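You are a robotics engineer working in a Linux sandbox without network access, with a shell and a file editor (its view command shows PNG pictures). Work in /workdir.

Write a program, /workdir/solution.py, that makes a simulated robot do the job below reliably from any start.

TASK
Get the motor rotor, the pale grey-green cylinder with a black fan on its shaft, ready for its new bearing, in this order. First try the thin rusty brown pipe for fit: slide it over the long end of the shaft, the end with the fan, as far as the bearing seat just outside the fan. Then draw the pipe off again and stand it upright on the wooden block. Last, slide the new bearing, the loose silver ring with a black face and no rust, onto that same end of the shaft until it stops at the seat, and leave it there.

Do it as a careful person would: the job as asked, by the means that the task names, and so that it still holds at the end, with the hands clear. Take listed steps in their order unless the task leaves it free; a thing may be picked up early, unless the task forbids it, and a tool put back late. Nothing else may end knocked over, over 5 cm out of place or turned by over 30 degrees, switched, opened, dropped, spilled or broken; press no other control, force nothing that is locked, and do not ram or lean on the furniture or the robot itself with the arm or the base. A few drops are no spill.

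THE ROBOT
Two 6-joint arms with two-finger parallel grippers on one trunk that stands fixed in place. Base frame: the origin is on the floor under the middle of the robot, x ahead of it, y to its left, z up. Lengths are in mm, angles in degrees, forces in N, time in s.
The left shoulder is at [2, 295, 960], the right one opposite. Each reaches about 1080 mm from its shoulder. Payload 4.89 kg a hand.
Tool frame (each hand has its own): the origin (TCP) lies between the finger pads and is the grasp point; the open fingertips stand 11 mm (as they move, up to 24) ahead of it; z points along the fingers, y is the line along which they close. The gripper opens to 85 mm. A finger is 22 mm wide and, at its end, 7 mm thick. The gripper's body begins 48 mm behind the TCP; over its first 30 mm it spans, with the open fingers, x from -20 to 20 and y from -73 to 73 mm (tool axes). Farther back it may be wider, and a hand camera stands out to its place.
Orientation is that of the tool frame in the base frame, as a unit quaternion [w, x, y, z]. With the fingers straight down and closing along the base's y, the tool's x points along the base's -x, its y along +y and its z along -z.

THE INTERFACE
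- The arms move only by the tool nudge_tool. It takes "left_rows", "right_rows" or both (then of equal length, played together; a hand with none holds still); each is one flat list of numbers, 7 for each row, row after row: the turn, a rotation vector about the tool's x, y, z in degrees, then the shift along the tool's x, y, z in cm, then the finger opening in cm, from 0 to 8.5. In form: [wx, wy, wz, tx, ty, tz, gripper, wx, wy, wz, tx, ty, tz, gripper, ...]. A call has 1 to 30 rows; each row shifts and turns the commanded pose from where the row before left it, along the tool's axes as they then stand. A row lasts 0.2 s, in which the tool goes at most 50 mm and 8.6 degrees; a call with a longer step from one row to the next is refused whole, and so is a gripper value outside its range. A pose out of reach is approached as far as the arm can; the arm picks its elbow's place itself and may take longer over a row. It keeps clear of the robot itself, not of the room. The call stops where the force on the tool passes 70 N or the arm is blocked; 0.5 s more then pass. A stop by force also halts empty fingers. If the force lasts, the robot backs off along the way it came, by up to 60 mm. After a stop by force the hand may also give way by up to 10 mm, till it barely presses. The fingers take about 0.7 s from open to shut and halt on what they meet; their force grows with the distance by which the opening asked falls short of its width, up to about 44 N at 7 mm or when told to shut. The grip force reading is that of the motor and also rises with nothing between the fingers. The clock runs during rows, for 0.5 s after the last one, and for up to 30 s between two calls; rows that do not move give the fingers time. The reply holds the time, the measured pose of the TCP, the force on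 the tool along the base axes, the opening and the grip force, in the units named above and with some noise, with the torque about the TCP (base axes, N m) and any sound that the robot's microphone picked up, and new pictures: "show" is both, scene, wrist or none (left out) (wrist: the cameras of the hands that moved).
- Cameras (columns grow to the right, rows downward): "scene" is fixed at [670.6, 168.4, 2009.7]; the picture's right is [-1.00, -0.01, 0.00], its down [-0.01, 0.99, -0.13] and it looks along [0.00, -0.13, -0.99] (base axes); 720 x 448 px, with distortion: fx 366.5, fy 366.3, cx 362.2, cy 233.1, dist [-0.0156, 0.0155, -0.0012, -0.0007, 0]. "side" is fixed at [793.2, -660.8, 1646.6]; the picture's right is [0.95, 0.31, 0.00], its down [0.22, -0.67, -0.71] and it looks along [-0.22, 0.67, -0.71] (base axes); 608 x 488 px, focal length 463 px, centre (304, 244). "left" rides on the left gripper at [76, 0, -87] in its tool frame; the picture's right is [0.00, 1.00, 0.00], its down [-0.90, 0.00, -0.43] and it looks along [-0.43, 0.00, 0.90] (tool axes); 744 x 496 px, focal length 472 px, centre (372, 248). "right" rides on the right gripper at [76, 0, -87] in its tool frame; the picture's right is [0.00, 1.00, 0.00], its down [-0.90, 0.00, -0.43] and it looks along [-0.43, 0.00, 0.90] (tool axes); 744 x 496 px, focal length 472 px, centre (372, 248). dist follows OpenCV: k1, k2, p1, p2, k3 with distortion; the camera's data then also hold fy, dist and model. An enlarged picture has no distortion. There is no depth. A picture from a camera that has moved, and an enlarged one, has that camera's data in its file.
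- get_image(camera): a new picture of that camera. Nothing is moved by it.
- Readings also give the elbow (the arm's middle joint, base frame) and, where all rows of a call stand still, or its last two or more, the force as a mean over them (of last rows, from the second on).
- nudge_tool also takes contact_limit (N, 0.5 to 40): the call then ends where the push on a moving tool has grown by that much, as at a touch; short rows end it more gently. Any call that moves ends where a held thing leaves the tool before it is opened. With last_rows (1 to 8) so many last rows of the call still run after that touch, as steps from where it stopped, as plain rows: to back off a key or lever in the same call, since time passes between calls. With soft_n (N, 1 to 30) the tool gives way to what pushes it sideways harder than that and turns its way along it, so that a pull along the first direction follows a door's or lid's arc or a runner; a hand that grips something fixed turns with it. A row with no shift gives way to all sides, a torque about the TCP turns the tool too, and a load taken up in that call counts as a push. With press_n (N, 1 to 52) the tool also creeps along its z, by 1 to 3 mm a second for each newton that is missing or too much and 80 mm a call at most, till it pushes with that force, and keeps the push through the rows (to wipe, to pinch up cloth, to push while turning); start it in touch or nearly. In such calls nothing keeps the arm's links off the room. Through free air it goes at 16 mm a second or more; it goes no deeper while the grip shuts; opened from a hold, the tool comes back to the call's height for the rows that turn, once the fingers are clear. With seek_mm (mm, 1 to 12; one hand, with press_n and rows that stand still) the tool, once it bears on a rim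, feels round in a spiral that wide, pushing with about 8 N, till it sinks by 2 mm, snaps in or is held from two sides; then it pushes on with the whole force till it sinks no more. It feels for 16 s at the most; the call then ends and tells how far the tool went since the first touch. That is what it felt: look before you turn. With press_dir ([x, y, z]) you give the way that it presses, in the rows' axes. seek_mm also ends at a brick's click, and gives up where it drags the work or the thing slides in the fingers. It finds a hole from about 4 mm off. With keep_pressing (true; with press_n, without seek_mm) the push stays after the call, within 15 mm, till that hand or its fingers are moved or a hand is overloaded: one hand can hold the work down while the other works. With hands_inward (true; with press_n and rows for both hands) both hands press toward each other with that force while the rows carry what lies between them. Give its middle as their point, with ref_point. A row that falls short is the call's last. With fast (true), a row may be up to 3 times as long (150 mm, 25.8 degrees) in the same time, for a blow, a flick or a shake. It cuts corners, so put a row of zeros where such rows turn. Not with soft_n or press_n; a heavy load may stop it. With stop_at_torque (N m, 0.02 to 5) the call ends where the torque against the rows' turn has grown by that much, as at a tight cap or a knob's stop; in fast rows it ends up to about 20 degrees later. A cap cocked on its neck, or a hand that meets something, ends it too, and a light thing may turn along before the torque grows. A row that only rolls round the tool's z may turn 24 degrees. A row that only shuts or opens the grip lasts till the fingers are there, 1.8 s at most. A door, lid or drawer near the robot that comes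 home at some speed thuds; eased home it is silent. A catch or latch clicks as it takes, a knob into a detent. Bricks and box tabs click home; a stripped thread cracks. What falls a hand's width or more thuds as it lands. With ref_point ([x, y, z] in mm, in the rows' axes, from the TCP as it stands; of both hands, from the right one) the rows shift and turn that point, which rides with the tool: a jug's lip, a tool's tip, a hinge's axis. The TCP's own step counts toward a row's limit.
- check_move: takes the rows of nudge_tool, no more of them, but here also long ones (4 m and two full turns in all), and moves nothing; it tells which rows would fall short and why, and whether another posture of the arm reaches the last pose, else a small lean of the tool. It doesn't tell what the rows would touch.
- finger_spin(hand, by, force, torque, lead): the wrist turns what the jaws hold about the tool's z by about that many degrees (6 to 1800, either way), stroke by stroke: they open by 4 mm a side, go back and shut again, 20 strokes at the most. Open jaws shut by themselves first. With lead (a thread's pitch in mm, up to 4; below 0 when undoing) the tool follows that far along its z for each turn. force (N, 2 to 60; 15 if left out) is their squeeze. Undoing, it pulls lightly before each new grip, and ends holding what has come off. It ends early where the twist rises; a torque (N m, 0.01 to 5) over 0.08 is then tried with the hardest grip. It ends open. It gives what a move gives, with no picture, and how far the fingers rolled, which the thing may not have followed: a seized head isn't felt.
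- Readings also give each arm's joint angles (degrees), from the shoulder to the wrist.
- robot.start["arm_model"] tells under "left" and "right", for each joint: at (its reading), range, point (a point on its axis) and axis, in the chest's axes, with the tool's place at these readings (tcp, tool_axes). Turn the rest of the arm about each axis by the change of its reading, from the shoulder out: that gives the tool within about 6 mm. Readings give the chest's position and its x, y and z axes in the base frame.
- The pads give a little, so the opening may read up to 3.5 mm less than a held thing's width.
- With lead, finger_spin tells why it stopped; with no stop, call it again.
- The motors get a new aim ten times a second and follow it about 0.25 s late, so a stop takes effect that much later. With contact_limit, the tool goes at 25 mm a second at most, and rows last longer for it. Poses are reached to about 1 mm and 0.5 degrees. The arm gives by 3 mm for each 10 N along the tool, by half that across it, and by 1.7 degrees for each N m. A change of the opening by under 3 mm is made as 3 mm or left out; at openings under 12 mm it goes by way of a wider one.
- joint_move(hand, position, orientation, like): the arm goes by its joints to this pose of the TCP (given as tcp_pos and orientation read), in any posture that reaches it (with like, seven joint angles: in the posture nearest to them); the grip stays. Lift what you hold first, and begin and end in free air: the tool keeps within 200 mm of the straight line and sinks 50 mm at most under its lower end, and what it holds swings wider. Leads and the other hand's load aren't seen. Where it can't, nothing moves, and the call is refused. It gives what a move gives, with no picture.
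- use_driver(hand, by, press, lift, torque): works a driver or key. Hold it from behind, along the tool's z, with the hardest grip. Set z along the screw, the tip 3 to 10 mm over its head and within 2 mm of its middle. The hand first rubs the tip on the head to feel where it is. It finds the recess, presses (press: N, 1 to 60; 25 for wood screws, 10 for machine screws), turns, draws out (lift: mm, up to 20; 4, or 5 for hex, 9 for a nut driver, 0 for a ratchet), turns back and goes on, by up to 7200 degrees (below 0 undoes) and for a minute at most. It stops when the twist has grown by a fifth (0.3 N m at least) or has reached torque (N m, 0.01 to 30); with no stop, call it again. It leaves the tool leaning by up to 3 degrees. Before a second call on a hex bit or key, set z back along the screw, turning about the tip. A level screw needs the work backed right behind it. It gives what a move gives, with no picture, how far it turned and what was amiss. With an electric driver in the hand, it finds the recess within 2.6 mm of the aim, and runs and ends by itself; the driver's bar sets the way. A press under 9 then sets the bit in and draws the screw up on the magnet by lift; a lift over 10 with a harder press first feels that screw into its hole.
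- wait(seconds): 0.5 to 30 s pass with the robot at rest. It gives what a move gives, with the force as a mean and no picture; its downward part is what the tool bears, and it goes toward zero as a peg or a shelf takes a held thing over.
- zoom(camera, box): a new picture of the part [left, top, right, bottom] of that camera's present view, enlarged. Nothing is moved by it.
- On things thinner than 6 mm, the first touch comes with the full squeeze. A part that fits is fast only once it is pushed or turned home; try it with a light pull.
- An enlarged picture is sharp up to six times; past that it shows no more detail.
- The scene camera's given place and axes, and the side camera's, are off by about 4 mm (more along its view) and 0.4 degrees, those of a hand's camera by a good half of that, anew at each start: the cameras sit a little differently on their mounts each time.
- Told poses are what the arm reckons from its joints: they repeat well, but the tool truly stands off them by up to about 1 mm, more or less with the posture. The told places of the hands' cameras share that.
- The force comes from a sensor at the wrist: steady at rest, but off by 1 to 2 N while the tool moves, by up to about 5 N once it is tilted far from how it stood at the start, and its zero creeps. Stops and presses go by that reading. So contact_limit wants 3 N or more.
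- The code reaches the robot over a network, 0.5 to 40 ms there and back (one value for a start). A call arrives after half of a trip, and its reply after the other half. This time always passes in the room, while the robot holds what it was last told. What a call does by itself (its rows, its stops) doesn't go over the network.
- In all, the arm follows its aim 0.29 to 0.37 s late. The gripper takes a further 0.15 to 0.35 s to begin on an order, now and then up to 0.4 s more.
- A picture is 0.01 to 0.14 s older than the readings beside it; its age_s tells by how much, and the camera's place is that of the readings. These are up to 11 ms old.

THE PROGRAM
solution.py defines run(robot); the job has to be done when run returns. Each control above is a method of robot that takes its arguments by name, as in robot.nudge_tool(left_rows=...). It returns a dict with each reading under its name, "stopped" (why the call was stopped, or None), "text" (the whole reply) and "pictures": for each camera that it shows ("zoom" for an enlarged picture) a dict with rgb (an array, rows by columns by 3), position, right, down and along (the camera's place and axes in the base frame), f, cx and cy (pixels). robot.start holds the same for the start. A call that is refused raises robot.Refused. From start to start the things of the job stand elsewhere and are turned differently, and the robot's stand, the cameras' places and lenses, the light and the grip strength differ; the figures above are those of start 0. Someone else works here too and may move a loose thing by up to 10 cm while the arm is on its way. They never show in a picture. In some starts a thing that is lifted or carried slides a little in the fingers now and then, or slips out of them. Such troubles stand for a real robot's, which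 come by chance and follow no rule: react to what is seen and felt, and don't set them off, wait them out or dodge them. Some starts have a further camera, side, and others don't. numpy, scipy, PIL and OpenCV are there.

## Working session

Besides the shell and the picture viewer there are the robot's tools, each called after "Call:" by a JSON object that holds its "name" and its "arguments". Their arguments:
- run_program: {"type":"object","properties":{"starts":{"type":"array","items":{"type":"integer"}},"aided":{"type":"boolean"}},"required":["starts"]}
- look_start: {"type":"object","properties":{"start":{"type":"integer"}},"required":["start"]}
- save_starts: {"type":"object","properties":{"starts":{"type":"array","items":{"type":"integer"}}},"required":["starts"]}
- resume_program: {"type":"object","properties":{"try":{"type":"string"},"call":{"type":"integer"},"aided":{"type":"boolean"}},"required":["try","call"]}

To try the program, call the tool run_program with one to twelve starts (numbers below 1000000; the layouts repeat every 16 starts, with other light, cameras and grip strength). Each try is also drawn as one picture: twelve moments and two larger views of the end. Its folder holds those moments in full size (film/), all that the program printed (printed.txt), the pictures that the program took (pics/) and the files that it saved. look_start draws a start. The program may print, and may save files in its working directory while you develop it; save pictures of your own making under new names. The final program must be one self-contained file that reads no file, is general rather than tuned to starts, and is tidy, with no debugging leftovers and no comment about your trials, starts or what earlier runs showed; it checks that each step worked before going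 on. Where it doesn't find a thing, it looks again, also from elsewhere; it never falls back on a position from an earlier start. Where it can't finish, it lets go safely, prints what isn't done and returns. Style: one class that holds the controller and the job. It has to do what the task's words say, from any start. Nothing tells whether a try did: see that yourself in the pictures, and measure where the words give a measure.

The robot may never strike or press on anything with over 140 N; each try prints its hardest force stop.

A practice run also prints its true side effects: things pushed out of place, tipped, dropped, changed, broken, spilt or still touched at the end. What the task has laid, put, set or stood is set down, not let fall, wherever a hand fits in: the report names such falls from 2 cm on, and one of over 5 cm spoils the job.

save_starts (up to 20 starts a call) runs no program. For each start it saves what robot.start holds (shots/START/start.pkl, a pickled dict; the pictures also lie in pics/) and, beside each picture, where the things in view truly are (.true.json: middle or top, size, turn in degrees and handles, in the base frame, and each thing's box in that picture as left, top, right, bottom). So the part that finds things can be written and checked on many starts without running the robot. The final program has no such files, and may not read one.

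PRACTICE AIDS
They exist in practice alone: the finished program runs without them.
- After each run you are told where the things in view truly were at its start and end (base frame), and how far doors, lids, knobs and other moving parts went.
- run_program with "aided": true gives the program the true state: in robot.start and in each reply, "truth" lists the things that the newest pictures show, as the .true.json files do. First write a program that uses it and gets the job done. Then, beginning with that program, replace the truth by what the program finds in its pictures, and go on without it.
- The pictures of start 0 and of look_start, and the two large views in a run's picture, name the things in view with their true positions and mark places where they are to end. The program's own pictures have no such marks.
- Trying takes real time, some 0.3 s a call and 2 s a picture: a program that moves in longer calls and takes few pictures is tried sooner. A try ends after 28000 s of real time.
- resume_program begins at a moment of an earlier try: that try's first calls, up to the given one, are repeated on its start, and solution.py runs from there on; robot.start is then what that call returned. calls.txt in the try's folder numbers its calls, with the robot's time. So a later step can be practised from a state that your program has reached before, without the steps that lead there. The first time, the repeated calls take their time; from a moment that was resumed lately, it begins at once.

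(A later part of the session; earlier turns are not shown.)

```bash
cd /workdir; sed -n 760,1050p dev/main.py; cat dev/hook.py dev/mk.sh dev/droptest.py
```

```text
        near, far = (fit(part, guess, [view], np.multiply(part.play, (1, k, k, k, 1, 1))) for k in (1, 4))
        pose, support = far if far[1] > near[1] + 0.04 else near
        if support < 0.5:
            raise RuntimeError(f'the {part.name} does not sit well in the fingers')
        self.held = inv(self.tool()) @ pose

    # Taking and leaving

    def grasp_for(self, hand, part, place):
        """The part's pose, rolled to where this hand best takes it on its way to the shaft, or None."""
        def stations(option):
            tool = option @ inv(part.grip)
            return [tool, backed(tool, 60), raised(tool, 60)]
        arm = self.arms[hand]
        at_work = inverse(arm, self.places['rotor'] @ inv(part.grip), arm.at) if hand == 'right' else None
        return self.choose(hand, rolled(place), stations, part, at_work)

    def pick(self, part, hands):
        """Take the part from its known place with the first of the hands that can."""
        for hand in hands:
            place = self.grasp_for(hand, part, self.places[part.name])
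            if place is not None:
                break
        else:
            raise RuntimeError(f'the {part.name} is out of reach')
        self.use(hand)
        self.opening[hand], self.places[part.name] = HALF_OPEN, place
        self.travel(backed(place @ inv(part.grip), 60))
        tool = self.confirm(part, [self.view()], part.doubt) @ inv(part.grip)
        lying = carry(tool, fingertips(part.width))[:, 2].min() < self.bench + 8
        above = raised(tool, 6 * lying)
        self.move(backed(above, 45))
        if self.feel(above, 4.0):
            raise RuntimeError(f'the fingers met something on their way to the {part.name}')
        if lying:
            tool = self.sources[part.name] = self.just_off_bench(tool, part.width)
        self.move(tool)
        self.set_fingers(0.0)
        if abs(self.width() - part.width) > 3:
            self.set_fingers(HALF_OPEN)
            raise RuntimeError(f'the fingers missed the {part.name}')
        self.part, self.held = part, part.grip
        if self.on_shaft():
            self.draw_off()
        else:
            self.move(raised(self.tool(), 45))
        self.measure_hold(self.view())

    def just_off_bench(self, tool, width):
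        """Touch the bench; returns the pose, lifted or lowered so that the fingers just clear it as they shut."""
        if not self.feel(raised(tool, -20), 1.5):
            raise RuntimeError('the fingers did not meet the bench')
        touched = carry(self.tool(), fingertips(self.width()))[:, 2].min()
        if abs(touched - self.bench) > 7:
            raise RuntimeError('the fingers met something above the bench')
        return raised(tool, touched + 1.5 - carry(tool, fingertips(width))[:, 2].min())

    def let_go(self):
        width, self.part = self.part.width, None
        self.set_fingers(width + 6)
        self.set_fingers(HALF_OPEN)
        self.back_away()

    def footing_for(self, spot, support):
        """The spot, turned to where the working hand best stands its part on it, or None."""
        def stations(option):
            tool = raised(option, 2) @ inv(self.held)
            return [tool, raised(tool, 45), backed(tool, 70)]
        return self.choose(self.hand, rolled(pose_of(spot)), stations, support)

    def set_down(self, spot, support=None):
        """Stand the held part upright on the spot, by touch."""
        footing = self.footing_for(spot, support)
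        if footing is None:
            raise RuntimeError(f'there is no way to set the {self.part.name} down')
        self.travel(raised(footing, 45) @ inv(self.held))
        self.measure_hold(self.view())
        self.move(raised(footing, 14) @ inv(self.held))
        touched = self.feel(raised(footing, -10) @ inv(self.held), 1.5)
        if not touched or abs((self.tool() @ self.held)[2, 3] - spot[2]) > 8:
            raise RuntimeError(f'the {self.part.name} found no footing where it should')
        self.let_go()

    def put_back(self):
        """Lay the held part down by touch, where it was taken from or beside that if the spot is taken."""
        if self.on_shaft():
            self.draw_off()
        source = self.sources[self.part.name]
        spots = [pose_of((0, shift, 0)) @ source for shift in (0, 60, -60, 120, -120)]
        spot = next((spot for spot in spots if self.strain(self.hand, raised(spot, 10)) < np.inf), None)
        if spot is None:
            raise RuntimeError(f'there is no room to lay the {self.part.name} down')
        self.travel(raised(spot, 60))
        if not self.feel(raised(spot, -10), 2.0) or self.tool()[2, 3] > spot[2, 3] + 20:
            raise RuntimeError(f'the {self.part.name} did not come to rest on the bench')
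        self.let_go()

    def relay_spot(self):
        """A bare spot on the bench, along the rotor's near side, that both hands reach."""
        rotor, view = self.places['rotor'], self.fixed_view('scene')
        across = unit(np.cross(rotor[:3, 2], UP))
        beside = pose_of(-120 * np.sign(across @ rotor[:3, 3]) * across) @ rotor
        spots = [np.r_[carry(beside, (0, 0, station))[:2], self.bench] for station in range(-130, -400, -40)]
        spots.sort(key=lambda spot: plan_of(view, around(spot, 35), self.bench, 5.0).image[..., 0].std() > 0.1)
        for spot in spots:
            footings = self.grasp_for('right', self.part, pose_of(spot)), self.footing_for(spot, None)
            if all(footing is not None for footing in footings):
                return spot
        raise RuntimeError('there is no free spot that both hands reach')

    def take(self, part):
        """Get the part from its known place into the right hand."""
        self.pick(part, hands_for(self.places[part.name][:3, 3]))
        if self.hand == 'left':
            self.set_down(self.relay_spot())
            self.pick(part, ['right'])

    def empty_hand(self):
        if self.part is None:
            self.back_away()
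        else:
            self.put_back()

    # Work on the shaft

    def mouth(self, tool=None):
        """The middle of the held part's leading end, in the rotor's frame."""
        return (inv(self.places['rotor']) @ (self.tool() if tool is None else tool) @ self.held)[:3, 3]

    def on_shaft(self):
        return norm(self.mouth()[:2]) < 15 and 3 * SHOULDER < self.mouth()[2] < CLEAR

    def at_shaft(self, offset):
        """The tool pose that holds the part in line with the shaft, its mouth at this offset from the seat."""
        return self.places['rotor'] @ pose_of(offset) @ inv(self.held)

    def slide(self, station, stride, limit=4.0):
        """Move the part along the shaft to the station; returns whether it was held up before."""
        return self.feel(self.at_shaft((*self.aim, station)), stride, limit)

    def slide_home(self, station):
        """Slide on, slowly from near the station where a stop is due, till the stop holds."""
        self.slide(station + 6, 2.5)
        for _ in range(6):
            before = self.mouth()[2]
            if not self.slide(station + SHOULDER - 8, 1.2):
                raise RuntimeError('no stop was met on the shaft')
            if self.mouth()[2] > before - 0.7:
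                return

    def draw_off(self):
        for _ in range(4):
            way = self.places['rotor'][:3, 2] * (CLEAR + 5 - self.mouth()[2])
            if not self.feel(pose_of(way) @ self.tool(), 4.0, 7.0):
                return
        part = self.part
        self.let_go()
        raise RuntimeError(f'the {part.name} does not come off the shaft')

    def bring_to_shaft(self):
        """Hold the part before the shaft's tip and measure both from there."""
        perch = self.part.perch
        sight = (0, perch, CLEAR - 4)
        rotor = self.choose('right', rolled(self.places['rotor']), lambda option: [
            option @ pose_of(offset) @ inv(self.held)
            for offset in ((0, 0, 0), (0, 60, CLEAR), (0, perch, CLEAR))], ROTOR)
        if rotor is None:
            raise RuntimeError('the shaft is out of reach')
        self.places['rotor'] = rotor
        self.travel(self.at_shaft((0, perch, CLEAR + 12)))
        self.feel(self.at_shaft(sight), 4.0)
        view = self.view()
        self.measure_hold(view)
        close = self.enlarged(view, carry(rotor, np.vstack([SHAFT_END, sight])))
        views = [without(each, self.part, self.tool() @ self.held) for each in (view, close)]
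        self.confirm(ROTOR, views, (2, 2, 1, 0.1, 0.3, 0), 0.4)

    def pass_step(self):
        """Try offsets round the measured axis, likeliest first, till the part's mouth goes over the shaft's step."""
        possible = 0.6 * self.random.standard_t(4, (1200, 2))
        self.aim = np.zeros(2)
        self.move(self.at_shaft((0, 0, CLEAR)))
        if self.slide(STEP + 5, 2.5):
            raise RuntimeError(f'the {self.part.name} met the tip of the shaft')
        for _ in range(12):
            self.slide(STEP - 10, 1.2)
            touched, mouth = self.tool(), self.mouth()
            if mouth[2] < STEP - 6:
                return
            self.slide(mouth[2] + 4, 3.0, 7.0)
            self.measure_hold(self.view())
            possible = possible[norm(possible - self.mouth(touched)[:2], axis=1) > 0.55]
            self.aim += possible[(cdist(possible, possible) < 0.55).sum(1).argmax()] - mouth[:2]
            self.slide(mouth[2] + 4, 3.0)
        raise RuntimeError(f'the {self.part.name} does not go over the step of the shaft')

    def slide_on(self, part):
        """Take the part and slide it along the shaft till it stops."""
        self.find(ROTOR)
        self.find(part)
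        self.take(part)
        self.bring_to_shaft()
        self.pass_step()
        self.slide_home(0)

    def push_home(self):
        """Push the released bearing against its seat with the fingertips, and feel that it is there."""
        self.held, self.aim, face = BEARING.grip, np.zeros(2), extent_of(BEARING)[:, 2].max()
        self.opening[self.hand] = ASTRIDE
        self.move(self.at_shaft((0, 0, CLEAR)))
        self.slide_home(face)
        if abs(self.mouth()[2] - face) > 4:
            raise RuntimeError('the bearing is not at its seat')
        self.places['bearing'] = self.places['rotor']
        self.back_away()

    # The job

    def survey(self):
        self.measure_bench()
        self.park()
        self.overview = self.fixed_view('scene')

    def try_pipe(self):
        self.find(BLOCK)
        self.slide_on(PIPE)
        self.measure_hold(self.view())
        if self.mouth()[2] > 3.5:
            raise RuntimeError('the pipe stuck before the seat')

    def pipe_stands(self):
        pipe = inv(self.find(BLOCK)) @ self.find(PIPE)
        return pipe[2, 2] > 0.99 and np.abs(pipe[:2, 3]).max() < 33 and abs(pipe[2, 3]) < 10

    def stand_pipe(self):
        if self.part is PIPE:
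            self.draw_off()
        elif self.pipe_stands():
            return
        else:
            self.take(PIPE)
        top = self.places['block'][:3, 3]
        aside = carry(inv(self.places['rotor']), top) * [1, 1, 0]
        self.set_down(top + 8 * unit(self.places['rotor'][:3, :3] @ aside * [1, 1, 0]), BLOCK)
        if self.confirm(PIPE, [self.view()], (2, 2, 2, 1.5, 1.5, 0))[2, 2] < 0.99:
            raise RuntimeError('the pipe does not stand upright')

    def fit_bearing(self):
        self.slide_on(BEARING)
        self.let_go()
        self.push_home()
        self.confirm(BEARING, [self.view()], (1.5, 1.5, 2, 2, 2, 0), 0.35)

    def attempt(self, step, tries=8):
        """Carry out a step, beginning it anew with an empty hand when it fails; returns whether it worked."""
        for count in range(tries):
            try:
                if count:
                    self.empty_hand()
                step()
                return True
            except (RuntimeError, self.robot.Refused) as trouble:
                print(f'Setback: {trouble}.')
        return False

    def withdraw(self):
        self.empty_hand()
        self.opening[self.hand] = WIDE_OPEN
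        self.park()

    def run(self):
        steps = [(self.survey, 'surveying the bench'),
                 (self.try_pipe, 'trying the pipe on the shaft'),
                 (self.stand_pipe, 'standing the pipe on the block'),
                 (self.fit_bearing, 'sliding the bearing to its seat'),
                 (self.stand_pipe, 'seeing that the pipe still stands')]
        while steps and self.attempt(steps[0][0]):
            print(f'Done: {steps.pop(0)[1]}.')
        if not self.attempt(self.withdraw, 3):
            steps.append((self.withdraw, 'taking the hands away'))
        for _, work in steps:
            print(f'Not done: {work}.')


def run(robot):
    RotorJob(robot).run()


# ---- development hook
import pickle as _pickle, sys as _sys, time as _time
np.set_printoptions(precision=2, suppress=True, linewidth=170)
_log = open('log.txt', 'w'); _n = [0]; _job = [None]
def _say(*a): print(*a, file=_log, flush=True)
def _stack():
    f = _sys._getframe(2); out = []
    while f:
        if f.f_code.co_name in RotorJob.__dict__ and f.f_code.co_name not in ('run', 'attempt'): out.append(f.f_code.co_name)
        f = f.f_back
    return '<'.join(out[:3])
_fit = fit
def fit(thing, guess, views, doubt):
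    pose, support = _fit(thing, guess, views, doubt)
    name = getattr(thing, 'name', 'fingers'); where = _stack(); job = _job[0]
    _n[0] += 1
    _say(f'  fit{_n[0]:03d} {name} {where} s={support:.2f} at', pose[:3, 3].round(1), 'z', pose[:3, 2].round(3).tolist(), 'moved', np.concatenate(difference(guess, pose))[:5])
    if job is not None:
        small = [dict(vars(v), rgb=cv2.imencode('.png', v.rgb.astype(np.uint8))[1], hidden=cv2.imencode('.png', v.hidden)[1]) for v in views]
        _pickle.dump(dict(name=name, where=where, guess=guess, views=small, doubt=doubt, pose=pose, support=support, tool=job.tool(), held=job.held, width=job.width(), hand=job.hand, mount=job.mounts[job.hand], places=dict(job.places)), open(f'fit{_n[0]:03d}.pkl', 'wb'))
    return pose, support
_follow = RotorJob.follow
def follow(self, path, **options):
    try:
        return _follow(self, path, **options)
    finally:
        r = self.reading; h = self.hand
        extra = f' mouth {self.mouth()}' if self.held is not None and 'rotor' in self.places and norm(self.mouth()) < 80 else ''
        _say(f"{r['clock']:6.1f} {h[0]} {_stack()} n={len(path)} at {r[h + '_tcp_pos']} F={r[h + '_force']} w={r[h + '_width']} q={self.joints(h).round().astype(int).tolist()}{extra}", 'STOP ' + r['stopped'][:60] if r['stopped'] else '')
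RotorJob.follow = follow
_init = RotorJob.__init__
def init(self, robot):
    _init(self, robot); _job[0] = self
RotorJob.__init__ = init
_print = print
def print(*a, **k):
    _print(*a, **k)
    if 'file' not in k: _print('##', *a, 'bench', _job[0].bench, file=_log, flush=True)
_lik = likenesses
def likenesses(thing, view, area, level, count):
    out = _lik(thing, view, area, level, count); _say('  like', thing.name, [f[:2, 3].round().tolist() for f in out]); return out
_attempt = RotorJob.attempt
_setbacks = [0]
_print2 = print
def print(*a, **k):
    _print2(*a, **k)
    if 'file' not in k and str(a[0]).startswith('Setback'):
        _setbacks[0] += 1
        if _setbacks[0] > 7: raise SystemExit('too many setbacks')
_look = RotorJob.look_at; _looks = [0]
def look_at(self, *a):
    _looks[0] += 1
    if _looks[0] > 34: raise SystemExit('too many looks')
    return _look(self, *a)
RotorJob.look_at = look_at
_empty = RotorJob.empty_hand
def empty_hand(self):
    _pickle.dump({k: v for k, v in vars(self).items() if k not in ('robot', 'reading')} | dict(start={k: v for k, v in self.robot.start.items()}, clock=self.reading['clock']), open(f'state{_setbacks[0]}.pkl', 'wb'))
    return _empty(self)
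RotorJob.empty_hand = empty_hand
#!/bin/sh
cd /workdir; if [ "$1" = final ]; then cp dev/main.py solution.py; else cat dev/main.py dev/hook.py > solution.py; fi; python3 -m py_compile solution.py && wc -l solution.py


def _pack(v): return dict(vars(v), rgb=cv2.imencode('.png', v.rgb.astype(np.uint8))[1], hidden=cv2.imencode('.png', v.hidden)[1])
def _drop(job, goal, lo, hi, rng):
    part = job.part
    poses = job.route(job.tool(), goal)
    path = [pose for a, b in zip(poses, poses[1:]) for pose in line(a, b, 30.0)]
    k = int(len(path) * rng.uniform(lo, hi))
    rows, last = [], job.tool()
    for i, pose in enumerate(path[:k + 3]):
        shift, turn = difference(last, pose); last = pose
        rows += [*turn, *shift / 10, 0.0 if i < k else (part.width + 6) / 10]
    job.reading = job.robot.nudge_tool(right_rows=[float(v) for v in rows[:210]])
    job.places[part.name] = job.tool() @ job.held; job.part = None; job.opening['right'] = part.width + 6
    return f'row {k}/{len(path)}'
def _record(job, part, what):
    last = job.places[part.name]; middle = extent_of(part).mean(0)
    job.back_away(); views = []
    views.append(job.look_at(carry(last, middle), UP))
    job.park()
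    r = job.robot.get_image(camera='scene'); scene = view_of(r['pictures']['scene'])
    t = [x for x in r['truth'] if x['name'] == {'pipe': 'steel drift pipe', 'bearing': 'new bearing'}[part.name]]
    seat = job.places['rotor'][:3, 3]
    if t:
        c = np.array(t[0]['centre']); job.places[part.name] = pose_of((0, 0, 0))
        _print('DROP', part.name, what, 'left at', (carry(last, middle) - seat).round(), 'lies', (c - seat).round()[:2], 'h', c[2] - 860, 'tilt', t[0].get('tilt'), 'yaw', t[0].get('yaw'))
        if c[2] > 800:
            v = job.look_at(c, UP); views += [v, job.enlarged(v, c + corners(*[(-1, 1)] * 3) * (75 if part is PIPE else 25))]
            for side in ((0, -1, 0), (-1, 0, 0)):
                v = job.look_at(c, np.array(side, float))
                if v is not None: views.append(v)
            job.places[part.name] = pose_of(c - [0, 0, 60 if part is PIPE else 6]) if part is BEARING else pose_of((0, 0, 0))
    else:
        _print('DROP', part.name, what, 'left at', (carry(last, middle) - seat).round(), 'gone'); job.places[part.name] = pose_of((0, 0, 0))
    _pickle.dump(dict(name=part.name, truth=t, last=last, places=dict(job.places), bench=job.bench, scene=_pack(scene), views=[_pack(v) for v in views if v is not None]), open(f'drop_{part.name}.pkl', 'wb'))
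def run(robot):
    rng = np.random.default_rng(int(abs(sum(robot.start['left_tcp_pos']) * 1000)) + int(robot.start['pictures']['left']['rgb'].sum()))
    job = RotorJob(robot); job.survey(); job.find(BLOCK); job.find(ROTOR)
    for part in (PIPE, BEARING):
        what = 'slipped'
        try:
            job.find(part); job.take(part)
            goal = job.at_shaft((0, part.perch, CLEAR + 12))
            if part is PIPE and rng.random() < 0.45:
                job.travel(goal)
                top = job.places['block'][:3, 3] - [8, 0, 0]
                what = 'to block ' + _drop(job, raised(job.footing_for(top, BLOCK), 20) @ inv(job.held), 0.0, 1.0, rng)
            else:
                what = 'to shaft ' + _drop(job, goal, 0.2, 1.0, rng)
        except RuntimeError as e:
            what = str(e)
            if job.part is not None: job.put_back()
        _record(job, part, what)
```

```bash
cd /workdir; dev/mk.sh final; cat runs/016_start4/log.txt | cut -c1-210 | head -60; echo ------; cut -c1-220 runs/016_start5/log.txt | tail -25
```

```text
1045 solution.py
  fit001 fingers __init__ s=0.80 at [ 384.3   70.8 1288.8] z [0.0, -0.001, -1.0] moved [-2.79 -0.68  1.43  0.   -0.  ]
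  fit002 fingers __init__ s=0.95 at [ 487.8 -274.7 1245. ] z [-0.002, -0.002, -1.0] moved [-0.11  2.59 -1.84 -0.    0.  ]
   5.3 l travel<park<use n=19 at [418.8, 479.5, 1240.5] F=[0.9, -0.7, 0.9] w=85.2 q=[-31, -19, 91, 72, 90, -31] 
   6.9 r travel<measure_bench<survey n=5 at [540.5, -320.1, 1239.8] F=[0.2, 0.6, -0.5] w=85.2 q=[-4, -1, 77, 76, 90, -4] 
  10.7 r travel<measure_bench<survey n=10 at [538.1, -140.0, 1240.4] F=[0.3, 0.1, 0.3] w=85.2 q=[16, 8, 67, 76, 90, 16] 
  18.2 r travel<park<survey n=17 at [420.0, -479.9, 1241.2] F=[0.5, 0.2, -0.2] w=85.2 q=[-31, -18, 90, 72, 90, -31] 
  like block [[746.0, -346.0]]
  22.8 r travel<look_at<look_at n=17 at [734.5, -355.2, 1109.3] F=[0.1, 0.2, -0.2] w=85.2 q=[-6, 24, 66, 90, 90, -35] 
  like block [[738.0, -350.0]]
  fit003 block recognise<find s=0.88 at [ 738.1 -351.5  897.8] z [0.0, -0.0, 1.0] moved [-1.45 -0.12 -0.48  0.02 -0.01]
  fit004 block recognise<find s=0.40 at [ 743.1 -356.5  898.4] z [0.0, 0.0, 1.0] moved [-5.31  6.34  0.13  0.   -0.  ]
  fit005 block recognise<find s=0.84 at [ 737.9 -351.5  898.2] z [0.0, -0.0, 1.0] moved [-0.02  0.17  0.38  0.   -0.  ]
  like rotor [[846.0, -234.0], [786.0, -218.0], [838.0, -146.0]]
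  28.7 r travel<look_at<look_at n=8 at [788.5, -256.1, 1124.8] F=[-1.1, 0.5, -0.1] w=85.2 q=[-4, 27, 64, 99, 72, -62] 
  like rotor [[847.0, -229.0], [835.0, -153.0]]
  fit006 rotor recognise<find s=0.78 at [ 839.4 -237.5  920. ] z [0.004, -0.986, 0.165] moved [14.8  -3.44  7.12 -0.27 10.1 ]
  fit007 rotor recognise<find s=0.80 at [ 839.4 -237.5  920. ] z [0.004, -0.986, 0.167] moved [ 3.48 -3.61  8.07 -0.22  4.17]
  fit008 rotor recognise<find s=0.79 at [ 839.4 -237.5  920. ] z [0.004, -0.986, 0.167] moved [-7.86 -3.61  7.81 -0.2  -1.74]
  fit009 rotor recognise<find s=0.78 at [ 839.4 -237.4  919.9] z [0.005, -0.986, 0.165] moved [-19.11  -3.43   6.38  -0.21  -7.62]
  fit010 rotor recognise<find s=0.23 at [ 856.4 -232.6  923.5] z [0.143, -0.976, 0.163] moved [-12.51   0.59   3.89  -0.03  -5.61]
  fit011 rotor recognise<find s=0.21 at [ 854.4 -131.9  926.3] z [-0.079, 0.984, 0.163] moved [ 0.61  1.08 18.51  0.03  2.55]
  fit012 rotor recognise<find s=0.14 at [ 854.8 -128.3  928.1] z [-0.197, 0.967, 0.163] moved [-12.64   2.37  21.7    0.02   3.46]
  fit013 rotor recognise<find s=0.31 at [ 831.  -158.3  919.2] z [-0.21, 0.964, 0.164] moved [ 5.13 -2.3  -4.71 -0.03 -1.7 ]
  fit014 rotor recognise<find s=0.29 at [ 830.4 -158.4  919.5] z [-0.22, 0.962, 0.163] moved [-4.24 -2.01 -4.56 -0.07 -7.  ]
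  fit015 rotor recognise<find s=0.23 at [ 820.2 -157.1  919. ] z [-0.412, 0.896, 0.163] moved [-5.69 -3.32 -0.    0.01 -1.27]
  fit016 rotor recognise<find s=0.74 at [ 839.4 -237.4  919.9] z [0.004, -0.986, 0.165] moved [ 0.04 -0.09 -0.06  0.   -0.01]
  fit017 rotor recognise<find s=0.76 at [ 839.4 -237.5  919.9] z [0.003, -0.986, 0.167] moved [ 0.03 -0.08 -0.04 -0.02 -0.04]
  fit018 rotor recognise<find s=0.75 at [ 839.4 -237.5  919.9] z [0.003, -0.986, 0.167] moved [ 0.02 -0.07 -0.02 -0.02 -0.04]
  fit019 rotor recognise<find s=0.74 at [ 839.4 -237.4  919.9] z [0.004, -0.986, 0.165] moved [ 0.   -0.04 -0.02  0.   -0.04]
  like pipe [[698.0, -115.0], [742.0, -348.0]]
  42.1 r travel<look_at<look_at n=10 at [694.1, -98.2, 1104.5] F=[0.2, -0.3, 0.3] w=85.2 q=[16, 29, 59, 88, 90, -74] 
  like pipe [[695.0, -116.0], [805.0, -118.0]]
  fit020 pipe recognise<find s=0.66 at [ 696.7 -187.9  871.9] z [-0.084, 0.996, 0.011] moved [ 4.35 -0.27 -4.4   0.03 -0.16]
  fit021 pipe recognise<find s=0.41 at [689.5 -52.7 871.5] z [0.045, -0.999, 0.012] moved [ 0.24 -0.76  4.13 -0.   -2.41]
  fit022 pipe recognise<find s=0.35 at [ 804.6 -179.4  872.2] z [-0.068, 0.998, 0.011] moved [ 0.16 -0.11  6.44  0.06  3.91]
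  fit023 pipe recognise<find s=0.32 at [796.8 -50.8 871.2] z [0.059, -0.998, 0.012] moved [-7.96 -1.05 -0.14 -0.03  3.37]
  fit024 pipe recognise<find s=0.48 at [ 696.7 -188.   871.9] z [-0.084, 0.996, 0.011] moved [-0.04 -0.02 -0.13  0.   -0.01]
  48.9 r travel<look_at<look_at n=12 at [738.8, -328.0, 1104.4] F=[0.0, 0.4, -0.3] w=85.2 q=[-4, 25, 65, 90, 90, -64] 
  like pipe [[698.0, -161.0], [695.0, -343.0]]
  fit025 pipe recognise<find s=0.23 at [ 698.  -228.1  872.4] z [-0.058, 0.998, 0.012] moved [-0.23  0.17  0.23 -0.01  3.32]
  fit026 pipe recognise<find s=0.15 at [693.  -91.7 872.5] z [0.016, -1.0, 0.013] moved [-4.72  0.31 -1.67 -0.03  0.9 ]
  fit027 pipe recognise<find s=0.31 at [ 680.9 -412.4  872.2] z [-0.001, 1.0, 0.012] moved [14.4  -0.02 -1.52  0.01  0.03]
  fit028 pipe recognise<find s=0.25 at [ 704.7 -278.4  871.8] z [0.001, -1.0, 0.012] moved [ 9.47 -0.46  2.48  0.01  0.05]
  56.2 r travel<park<fixed_views n=18 at [418.9, -478.7, 1240.6] F=[0.7, 0.1, -0.3] w=85.2 q=[-31, -18, 91, 72, 90, -31] 
  like pipe [[698.0, -115.0], [742.0, -348.0]]
  like pipe [[748.0, -305.0], [782.0, -355.0], [708.0, -112.0]]
  63.3 r travel<look_at<look_at n=15 at [685.3, -499.7, 1091.1] F=[-0.1, 0.7, 0.2] w=85.2 q=[-19, 17, 78, 95, 90, -20] 
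  like pipe [[698.0, -348.0], [745.0, -395.0]]
  fit029 pipe recognise<find s=0.26 at [ 688.7 -415.7  871.7] z [-0.001, 1.0, 0.011] moved [ 2.78 -0.54 -1.18  0.05  5.05]
  fit030 pipe recognise<find s=0.27 at [ 713.2 -269.6  874.5] z [-0.006, -1.0, 0.015] moved [  8.85   2.4  -11.4   -0.17   4.68]
  fit031 pipe recognise<find s=0.26 at [ 681.2 -403.3  871.4] z [1.0, -0.008, 0.012] moved [-8.35 -0.85  3.73 -0.   -0.46]
  fit032 pipe recognise<find s=0.21 at [ 821.5 -403.7  871.9] z [-1.0, -0.006, 0.014] moved [ 8.68 -0.28 -8.96 -0.1   0.32]
  68.7 r travel<look_at<look_at n=7 at [807.7, -500.1, 1071.5] F=[-0.8, 1.8, -0.1] w=85.2 q=[-18, 25, 76, 120, 84, -17] 
  like pipe [[948.0, -655.0]]
  fit033 pipe recognise<find s=0.20 at [ 940.7 -720.8  871.5] z [-0.048, 0.999, 0.009] moved [ 0.99 -0.74  1.31  0.18  7.73]
  fit034 pipe recognise<find s=0.32 at [ 953.7 -587.2  871.9] z [0.124, -0.992, 0.015] moved [ 0.23 -0.3  -0.63 -0.22 12.13]
  74.2 r travel<look_at<look_at n=11 at [807.0, -300.6, 1072.4] F=[-0.8, 1.6, 0.5] w=85.2 q=[-1, 26, 76, 122, 89, -1] 
  like pipe [[1108.0, -330.0], [805.0, -170.0]]
  fit035 pipe recognise<find s=0.46 at [1116.3 -390.3  877.4] z [0.063, 0.998, 0.014] moved [-8.77  5.04  7.26 -0.13 -3.61]
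  fit036 pipe recognise<find s=0.33 at [1107.1 -252.9  872.9] z [-0.002, -1.0, 0.013] moved [-0.4   0.81 -9.59 -0.03 -0.1 ]
------
 116.2 l move<pick<take n=1 at [786.4, 454.2, 886.6] F=[-0.5, 1.0, -1.2] w=60.5 q=[-2, 46, 68, 104, 127, -74] 
 118.4 l set_fingers<pick<take n=1 at [786.3, 454.3, 886.8] F=[-0.8, 0.5, -1.0] w=40.1 q=[-2, 46, 68, 104, 127, -74] 
 119.8 l move<pick<take n=3 at [785.8, 453.6, 931.8] F=[-1.0, 0.3, -1.2] w=40.1 q=[-2, 43, 66, 99, 127, -74] 
  fit030 bearing measure_hold<pick<take s=0.75 at [784.3 458.4 904.7] z [0.003, -0.0, 1.0] moved [ 0.25  0.48 -0.8  -0.    0.  ]
  fit031 bearing measure_hold<pick<take s=0.81 at [784.3 458.4 904.4] z [0.003, -0.0, 1.0] moved [ 0.26  0.47 -1.12 -0.    0.  ]
 127.7 l travel<set_down<take n=20 at [766.5, 28.8, 929.8] F=[0.2, 0.6, -0.7] w=40.1 q=[30, 47, 66, 125, 127, -109] 
  fit032 bearing measure_hold<set_down<take s=0.80 at [770.3  32.8 902.7] z [-0.002, -0.001, 1.0] moved [-0.12 -0.24  0.26  0.   -0.  ]
  fit033 bearing measure_hold<set_down<take s=0.79 at [770.3  32.8 902.8] z [-0.002, -0.001, 1.0] moved [-0.12 -0.24  0.34  0.   -0.  ]
 130.7 l move<set_down<take n=2 at [765.7, 29.7, 900.9] F=[-0.4, 0.1, -0.3] w=40.1 q=[30, 48, 68, 128, 126, -110] 
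 133.9 l feel<set_down<take n=17 at [766.0, 29.2, 887.0] F=[-0.1, 0.6, 1.2] w=40.1 q=[30, 49, 68, 129, 127, -109] STOP stopped in row 14 (left hand): the force on the tool changed
 135.2 l set_fingers<let_go<set_down n=1 at [766.0, 29.2, 887.0] F=[-0.1, 0.3, 0.3] w=46.1 q=[30, 49, 68, 129, 127, -109] 
 136.6 l set_fingers<let_go<set_down n=1 at [766.0, 29.2, 887.1] F=[0.0, 1.0, 0.8] w=60.0 q=[30, 49, 68, 129, 127, -109] 
 140.1 l feel<back_away<let_go n=14 at [735.4, -1.3, 941.9] F=[-0.3, 0.6, -0.3] w=60.0 q=[33, 45, 66, 121, 127, -105] 
 146.8 l travel<park<use n=28 at [419.7, 479.6, 1240.3] F=[-0.1, 0.2, 0.7] w=60.0 q=[-31, -18, 91, 72, 90, -31] 
 154.9 r travel<pick<take n=31 at [738.8, 63.1, 934.2] F=[0.8, -0.6, -0.3] w=60.5 q=[36, 52, 54, 113, 127, -101] 
  fit034 bearing confirm<pick<take s=0.90 at [768.1  33.4 859.9] z [0.0, -0.004, 1.0] moved [-0.91  1.27  0.13 -0.05 -0.02]
 157.4 r move<pick<take n=1 at [744.9, 56.6, 927.5] F=[0.2, -0.2, 0.6] w=60.5 q=[36, 52, 55, 114, 127, -102] 
 160.5 r feel<pick<take n=12 at [764.7, 37.2, 893.1] F=[1.1, 0.2, -0.2] w=60.5 q=[34, 54, 56, 119, 127, -104] 
 163.1 r feel<just_off_bench<pick n=18 at [764.9, 37.2, 881.8] F=[1.1, -0.6, 1.4] w=60.5 q=[34, 55, 57, 121, 127, -105] STOP stopped in row 11 (right hand): the force on the tool change
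 164.0 r move<pick<take n=1 at [763.7, 37.6, 886.6] F=[1.3, -0.9, -0.2] w=60.5 q=[34, 55, 57, 120, 127, -104] 
 166.2 r set_fingers<pick<take n=1 at [763.7, 37.7, 886.5] F=[1.1, -0.6, 0.0] w=40.1 q=[34, 55, 57, 120, 127, -104] 
 167.6 r move<pick<take n=3 at [763.7, 37.4, 931.0] F=[1.1, -0.7, -0.6] w=40.1 q=[34, 52, 54, 115, 127, -104] 
  fit035 bearing measure_hold<pick<take s=0.84 at [768.3  33.3 903.8] z [0.0, -0.004, 1.0] moved [ 0.24 -0.73 -0.91  0.    0.  ]
  fit036 bearing measure_hold<pick<take s=0.88 at [768.3  33.3 903.4] z [0.0, -0.004, 1.0] moved [ 0.25 -0.7  -1.28  0.    0.  ]
 176.3 r feel<back_away n=15 at [821.6, -86.1, 1101.1] F=[-0.2, -0.3, 0.2] w=46.1 q=[14, 55, 14, 70, 90, -102] 
```

```bash
cd /workdir; cat dev/sf.py dev/dbg.py; OMP_NUM_THREADS=1 python3 dev/sf.py 016_start4 20 24
```

```text
# usage: sf.py RUN n n n ... [cols=3] [w=500] [crop=1] [gain=1] : overlay saved fits
import sys,glob; sys.path.insert(0,'/workdir/dev')
import main as M
from dbg import *
opt=dict(cols=3,w=500,crop=1,gain=1.0); ims=[]; a=[]
for x in sys.argv[1:]:
    if '=' in x: k,v=x.split('='); opt[k]=type(opt[k])(v)
    else: a.append(x)
run=a[0]
for n in a[1:]:
    if ':' in n: run,n=n.split(':')
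    d=loadfit(f"/workdir/runs/{run}/fit{int(n):03d}.pkl"); th={t.name:t for t in M.THINGS}[d.name]
    for v in d.views: ims.append(show(M,th,d.pose,v,(opt['w'],opt['w']*2//3),opt['crop'],opt['gain'],f'{run}:{n} {d.where[:25]} {d.support:.2f}'))
grid(ims,opt['cols'])
import pickle, json, glob, os, cv2, numpy as np
from scipy.spatial.transform import Rotation
np.set_printoptions(precision=2, suppress=True, linewidth=170)
def load(f): return pickle.load(open(f,'rb'))
def loadpic(f):
    p=json.load(open(f[:-4]+'.json')); p['rgb']=cv2.imread(f)[:,:,::-1]; return p
def tool_of(st,h='right'):
    q=st[h+'_orientation']; T=np.eye(4); T[:3,:3]=Rotation.from_quat([*q[1:],q[0]]).as_matrix(); T[:3,3]=st[h+'_tcp_pos']; return T
def vec(T): return np.r_[T[:3,3],Rotation.from_matrix(T[:3,:3]).as_rotvec(degrees=True)]
def overlay(item,k=1,crop=True,size=(744,496),gain=1.0):
    view,e,off,con,w=item
    im=np.clip(view.rgb[:,:,::-1]*gain,0,255).astype(np.uint8); im[view.hidden>0]//=2
    lo=np.array([0,0]); hi=np.array(im.shape[1::-1])
    if crop:
        lo=np.maximum(e.pixels.min(0)-15,0).astype(int); hi=np.minimum(e.pixels.max(0)+15,hi).astype(int)
    im=im[lo[1]:hi[1],lo[0]:hi[0]]; k=min(size[0]/im.shape[1],size[1]/im.shape[0])
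    im=cv2.resize(im,None,fx=k,fy=k,interpolation=cv2.INTER_CUBIC)
    noise=np.hypot(0.5,0.12*e.scale)
    for p,o,c,n in zip(e.pixels,off,con,noise):
        q=((p+0.5-lo)*k-0.5)*16
        cv2.circle(im,tuple(q.astype(int)),20,(0,255,0) if c>0.3 and abs(o)<1.5*n else (0,0,255),-1,cv2.LINE_AA,4)
    c=np.zeros((size[1],size[0],3),np.uint8); c[:im.shape[0],:im.shape[1]]=im[:size[1],:size[0]]; return c
def grid(ims,cols,f='/tmp/m.png'):
    ims=list(ims)
    while len(ims)%cols: ims.append(np.zeros_like(ims[0]))
    cv2.imwrite(f,np.vstack([np.hstack(ims[i:i+cols]) for i in range(0,len(ims),cols)]))
def byid(log):
    out={}
    for view,e,off,con,w in log:
        for i in np.unique(e.id):
            m=(e.id==i)&(con>0.3)
            out.setdefault(int(i),[]).append('%5.2f(%2d/%2d)'%(np.median((off/e.scale)[m]) if m.any() else np.nan,m.sum(),(e.id==i).sum()))
    for i in sorted(out): print('   ',i,' '.join(out[i]))
from types import SimpleNamespace
def loadfit(f):
    d=load(f); d['views']=[SimpleNamespace(**dict(v,rgb=cv2.imdecode(v['rgb'],1).astype(np.float32),hidden=cv2.imdecode(v['hidden'],0))) for v in d['views']]; return SimpleNamespace(**d)
def show(M,thing,pose,view,size=(744,496),crop=True,gain=1.0,text=''):
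    e=M.edges_in(view,thing,pose)
    im=np.clip(view.rgb[:,:,::-1]*gain,0,255).astype(np.uint8); im[view.hidden>0]//=2
    lo=np.array([0,0]); hi=np.array(im.shape[1::-1])
    if crop and len(e.pixels)>4:
        lo=np.maximum(e.pixels.min(0)-20,0).astype(int); hi=np.minimum(e.pixels.max(0)+20,hi).astype(int)
    im=im[lo[1]:hi[1],lo[0]:hi[0]]; k=min(size[0]/im.shape[1],size[1]/im.shape[0])
    im=cv2.resize(im,None,fx=k,fy=k,interpolation=cv2.INTER_CUBIC)
    if len(e.pixels)>4:
        off,con=M.edge_offsets(view,e,1.5*e.noise)
        for p,o,c,n in zip(e.pixels,off,con,e.noise):
            q=((p+0.5-lo)*k-0.5)*16
            cv2.circle(im,tuple(q.astype(int)),20,(0,255,0) if c>0.3 and abs(o)<1.5*n else (0,0,255),-1,cv2.LINE_AA,4)
    c=np.zeros((size[1],size[0],3),np.uint8); c[:im.shape[0],:im.shape[1]]=im[:size[1],:size[0]]
    cv2.putText(c,text,(4,14),0,0.5,(0,255,255),1,cv2.LINE_AA); return c
```

View /tmp/m.png

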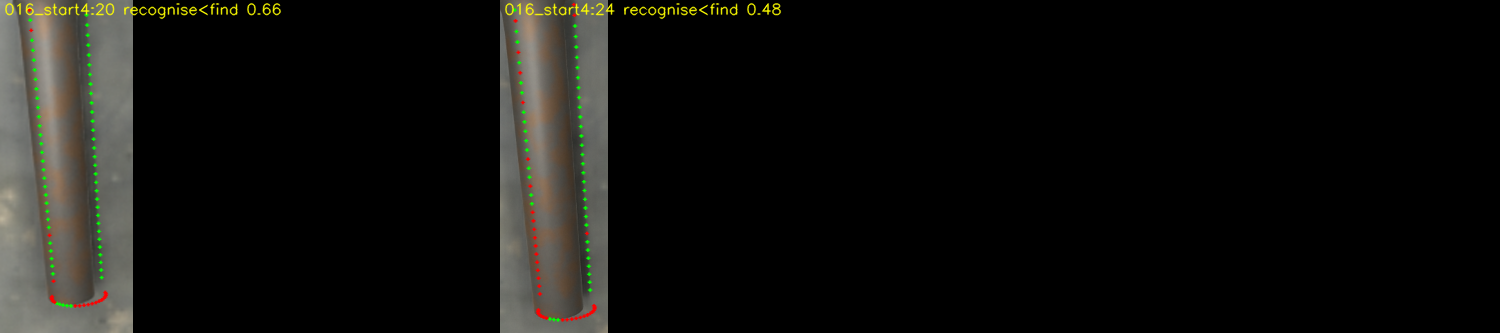

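```bash
cd /workdir; OMP_NUM_THREADS=1 python3 dev/sf.py 016_start4 20 21 crop=0 w=744 cols=2; grep -c . runs/016_start4/log.txt; grep -n "pipe recog" runs/016_start4/log.txt | awk '$5>"s=0.45"' | cut -c1-170
```

```text
87
33:  fit020 pipe recognise<find s=0.66 at [ 696.7 -187.9  871.9] z [-0.084, 0.996, 0.011] moved [ 4.35 -0.27 -4.4   0.03 -0.16]
37:  fit024 pipe recognise<find s=0.48 at [ 696.7 -188.   871.9] z [-0.084, 0.996, 0.011] moved [-0.04 -0.02 -0.13  0.   -0.01]
59:  fit035 pipe recognise<find s=0.46 at [1116.3 -390.3  877.4] z [0.063, 0.998, 0.014] moved [-8.77  5.04  7.26 -0.13 -3.61]
```

View /tmp/m.png

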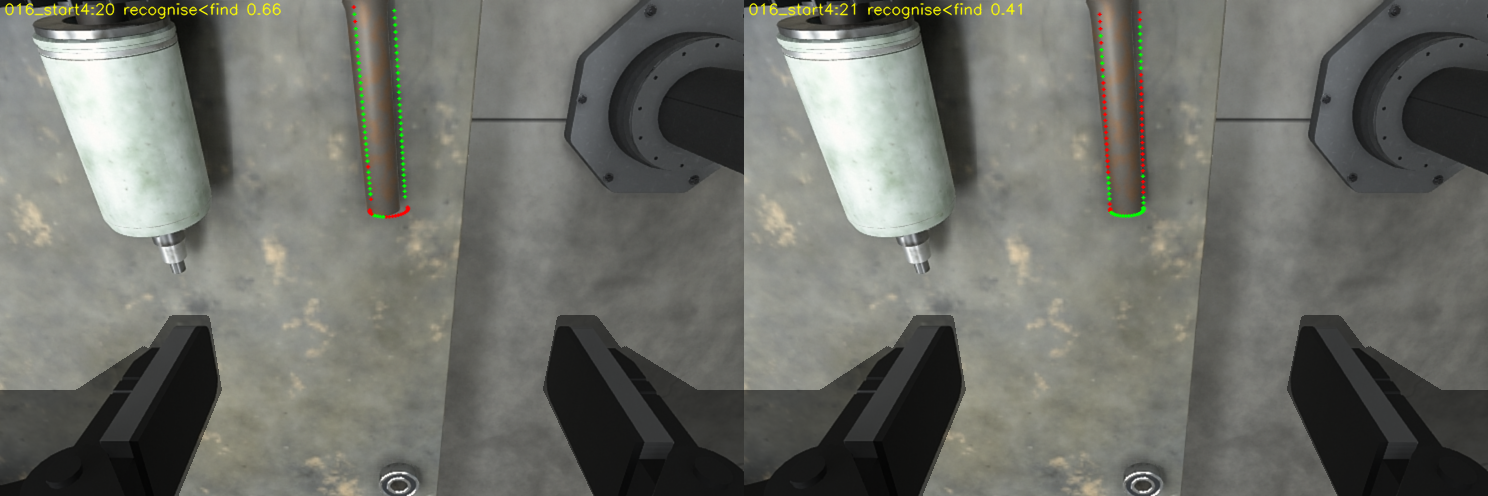

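```bash
cd /workdir; for f in runs/01[2-6]_start*/log.txt; do grep -B1 "left the fingers" $f | grep -v "^--" | grep -v "^##" | sed "s|^|$(basename $(dirname $f)) |" | cut -c1-110; done; ls runs | tr '\n' ' '
```

```text
012_start3  184.1 l travel<set_down<take n=11 at [899.2, 196.8, 930.4] F=[1.0, -1.9, 0.1] w=0.0 q=[14, 50, 65,
012_start3  256.1 l travel<set_down<take n=9 at [885.2, 126.9, 931.6] F=[2.4, 0.0, 1.0] w=14.8 q=[1, 50, 61, 1
012_start4   87.4 r move<sight_shaft<slide_to_seat n=3 at [838.5, -381.4, 948.4] F=[-0.9, 0.8, 0.2] w=0.0 q=[-
012_start5  300.4 r travel<travel<sight_shaft n=61 at [642.2, -132.2, 1082.3] F=[0.1, 0.0, 0.7] w=17.5 q=[12, 
012_start8  245.3 r travel<sight_shaft<slide_to_seat n=54 at [848.2, 73.3, 1031.9] F=[0.5, -1.6, 2.3] w=0.0 q=
015_start12   75.8 r move<pick<take n=3 at [695.8, -125.1, 933.4] F=[1.1, 0.7, 0.2] w=0.0 q=[4, 30, 88, 116, 6
015_start12  127.3 r travel<bring_to_shaft<slide_on n=17 at [712.5, -159.2, 1007.9] F=[0.9, 0.6, 1.3] w=0.0 q=
015_start12  276.6 l travel<set_down<take n=20 at [762.2, 68.4, 931.8] F=[-1.4, -0.8, 0.1] w=0.0 q=[27, 44, 71
015_start12  389.4 l travel<put_back<empty_hand n=16 at [748.7, 19.1, 929.8] F=[0.4, 1.4, -0.6] w=0.0 q=[10, 4
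015_start14   75.6 r travel<bring_to_shaft<slide_on n=17 at [772.6, -208.9, 1007.5] F=[0.0, 0.8, 0.8] w=0.0 q=
015_start9  214.2 r travel<bring_to_shaft<slide_on n=20 at [715.3, -57.0, 1004.6] F=[0.8, -0.3, 1.0] w=0.7 q=[
002_start0 003_start0 004_start0 005_start0 008_start1 009_start1 010_start1 011_start1 011_start2 012_start3 012_start4 012_start5 012_start6 012_start7 012_start8 013_start8 014_start8 015_start10 015_start11 015_start12 015_start13 015_start14 015_start15 015_start16 015_start9 016_start0 016_start1 016_start10 016_start11 016_start15 016_start16 016_start2 016_start4 016_start5 016_start6 016_start7 016_start8 
```

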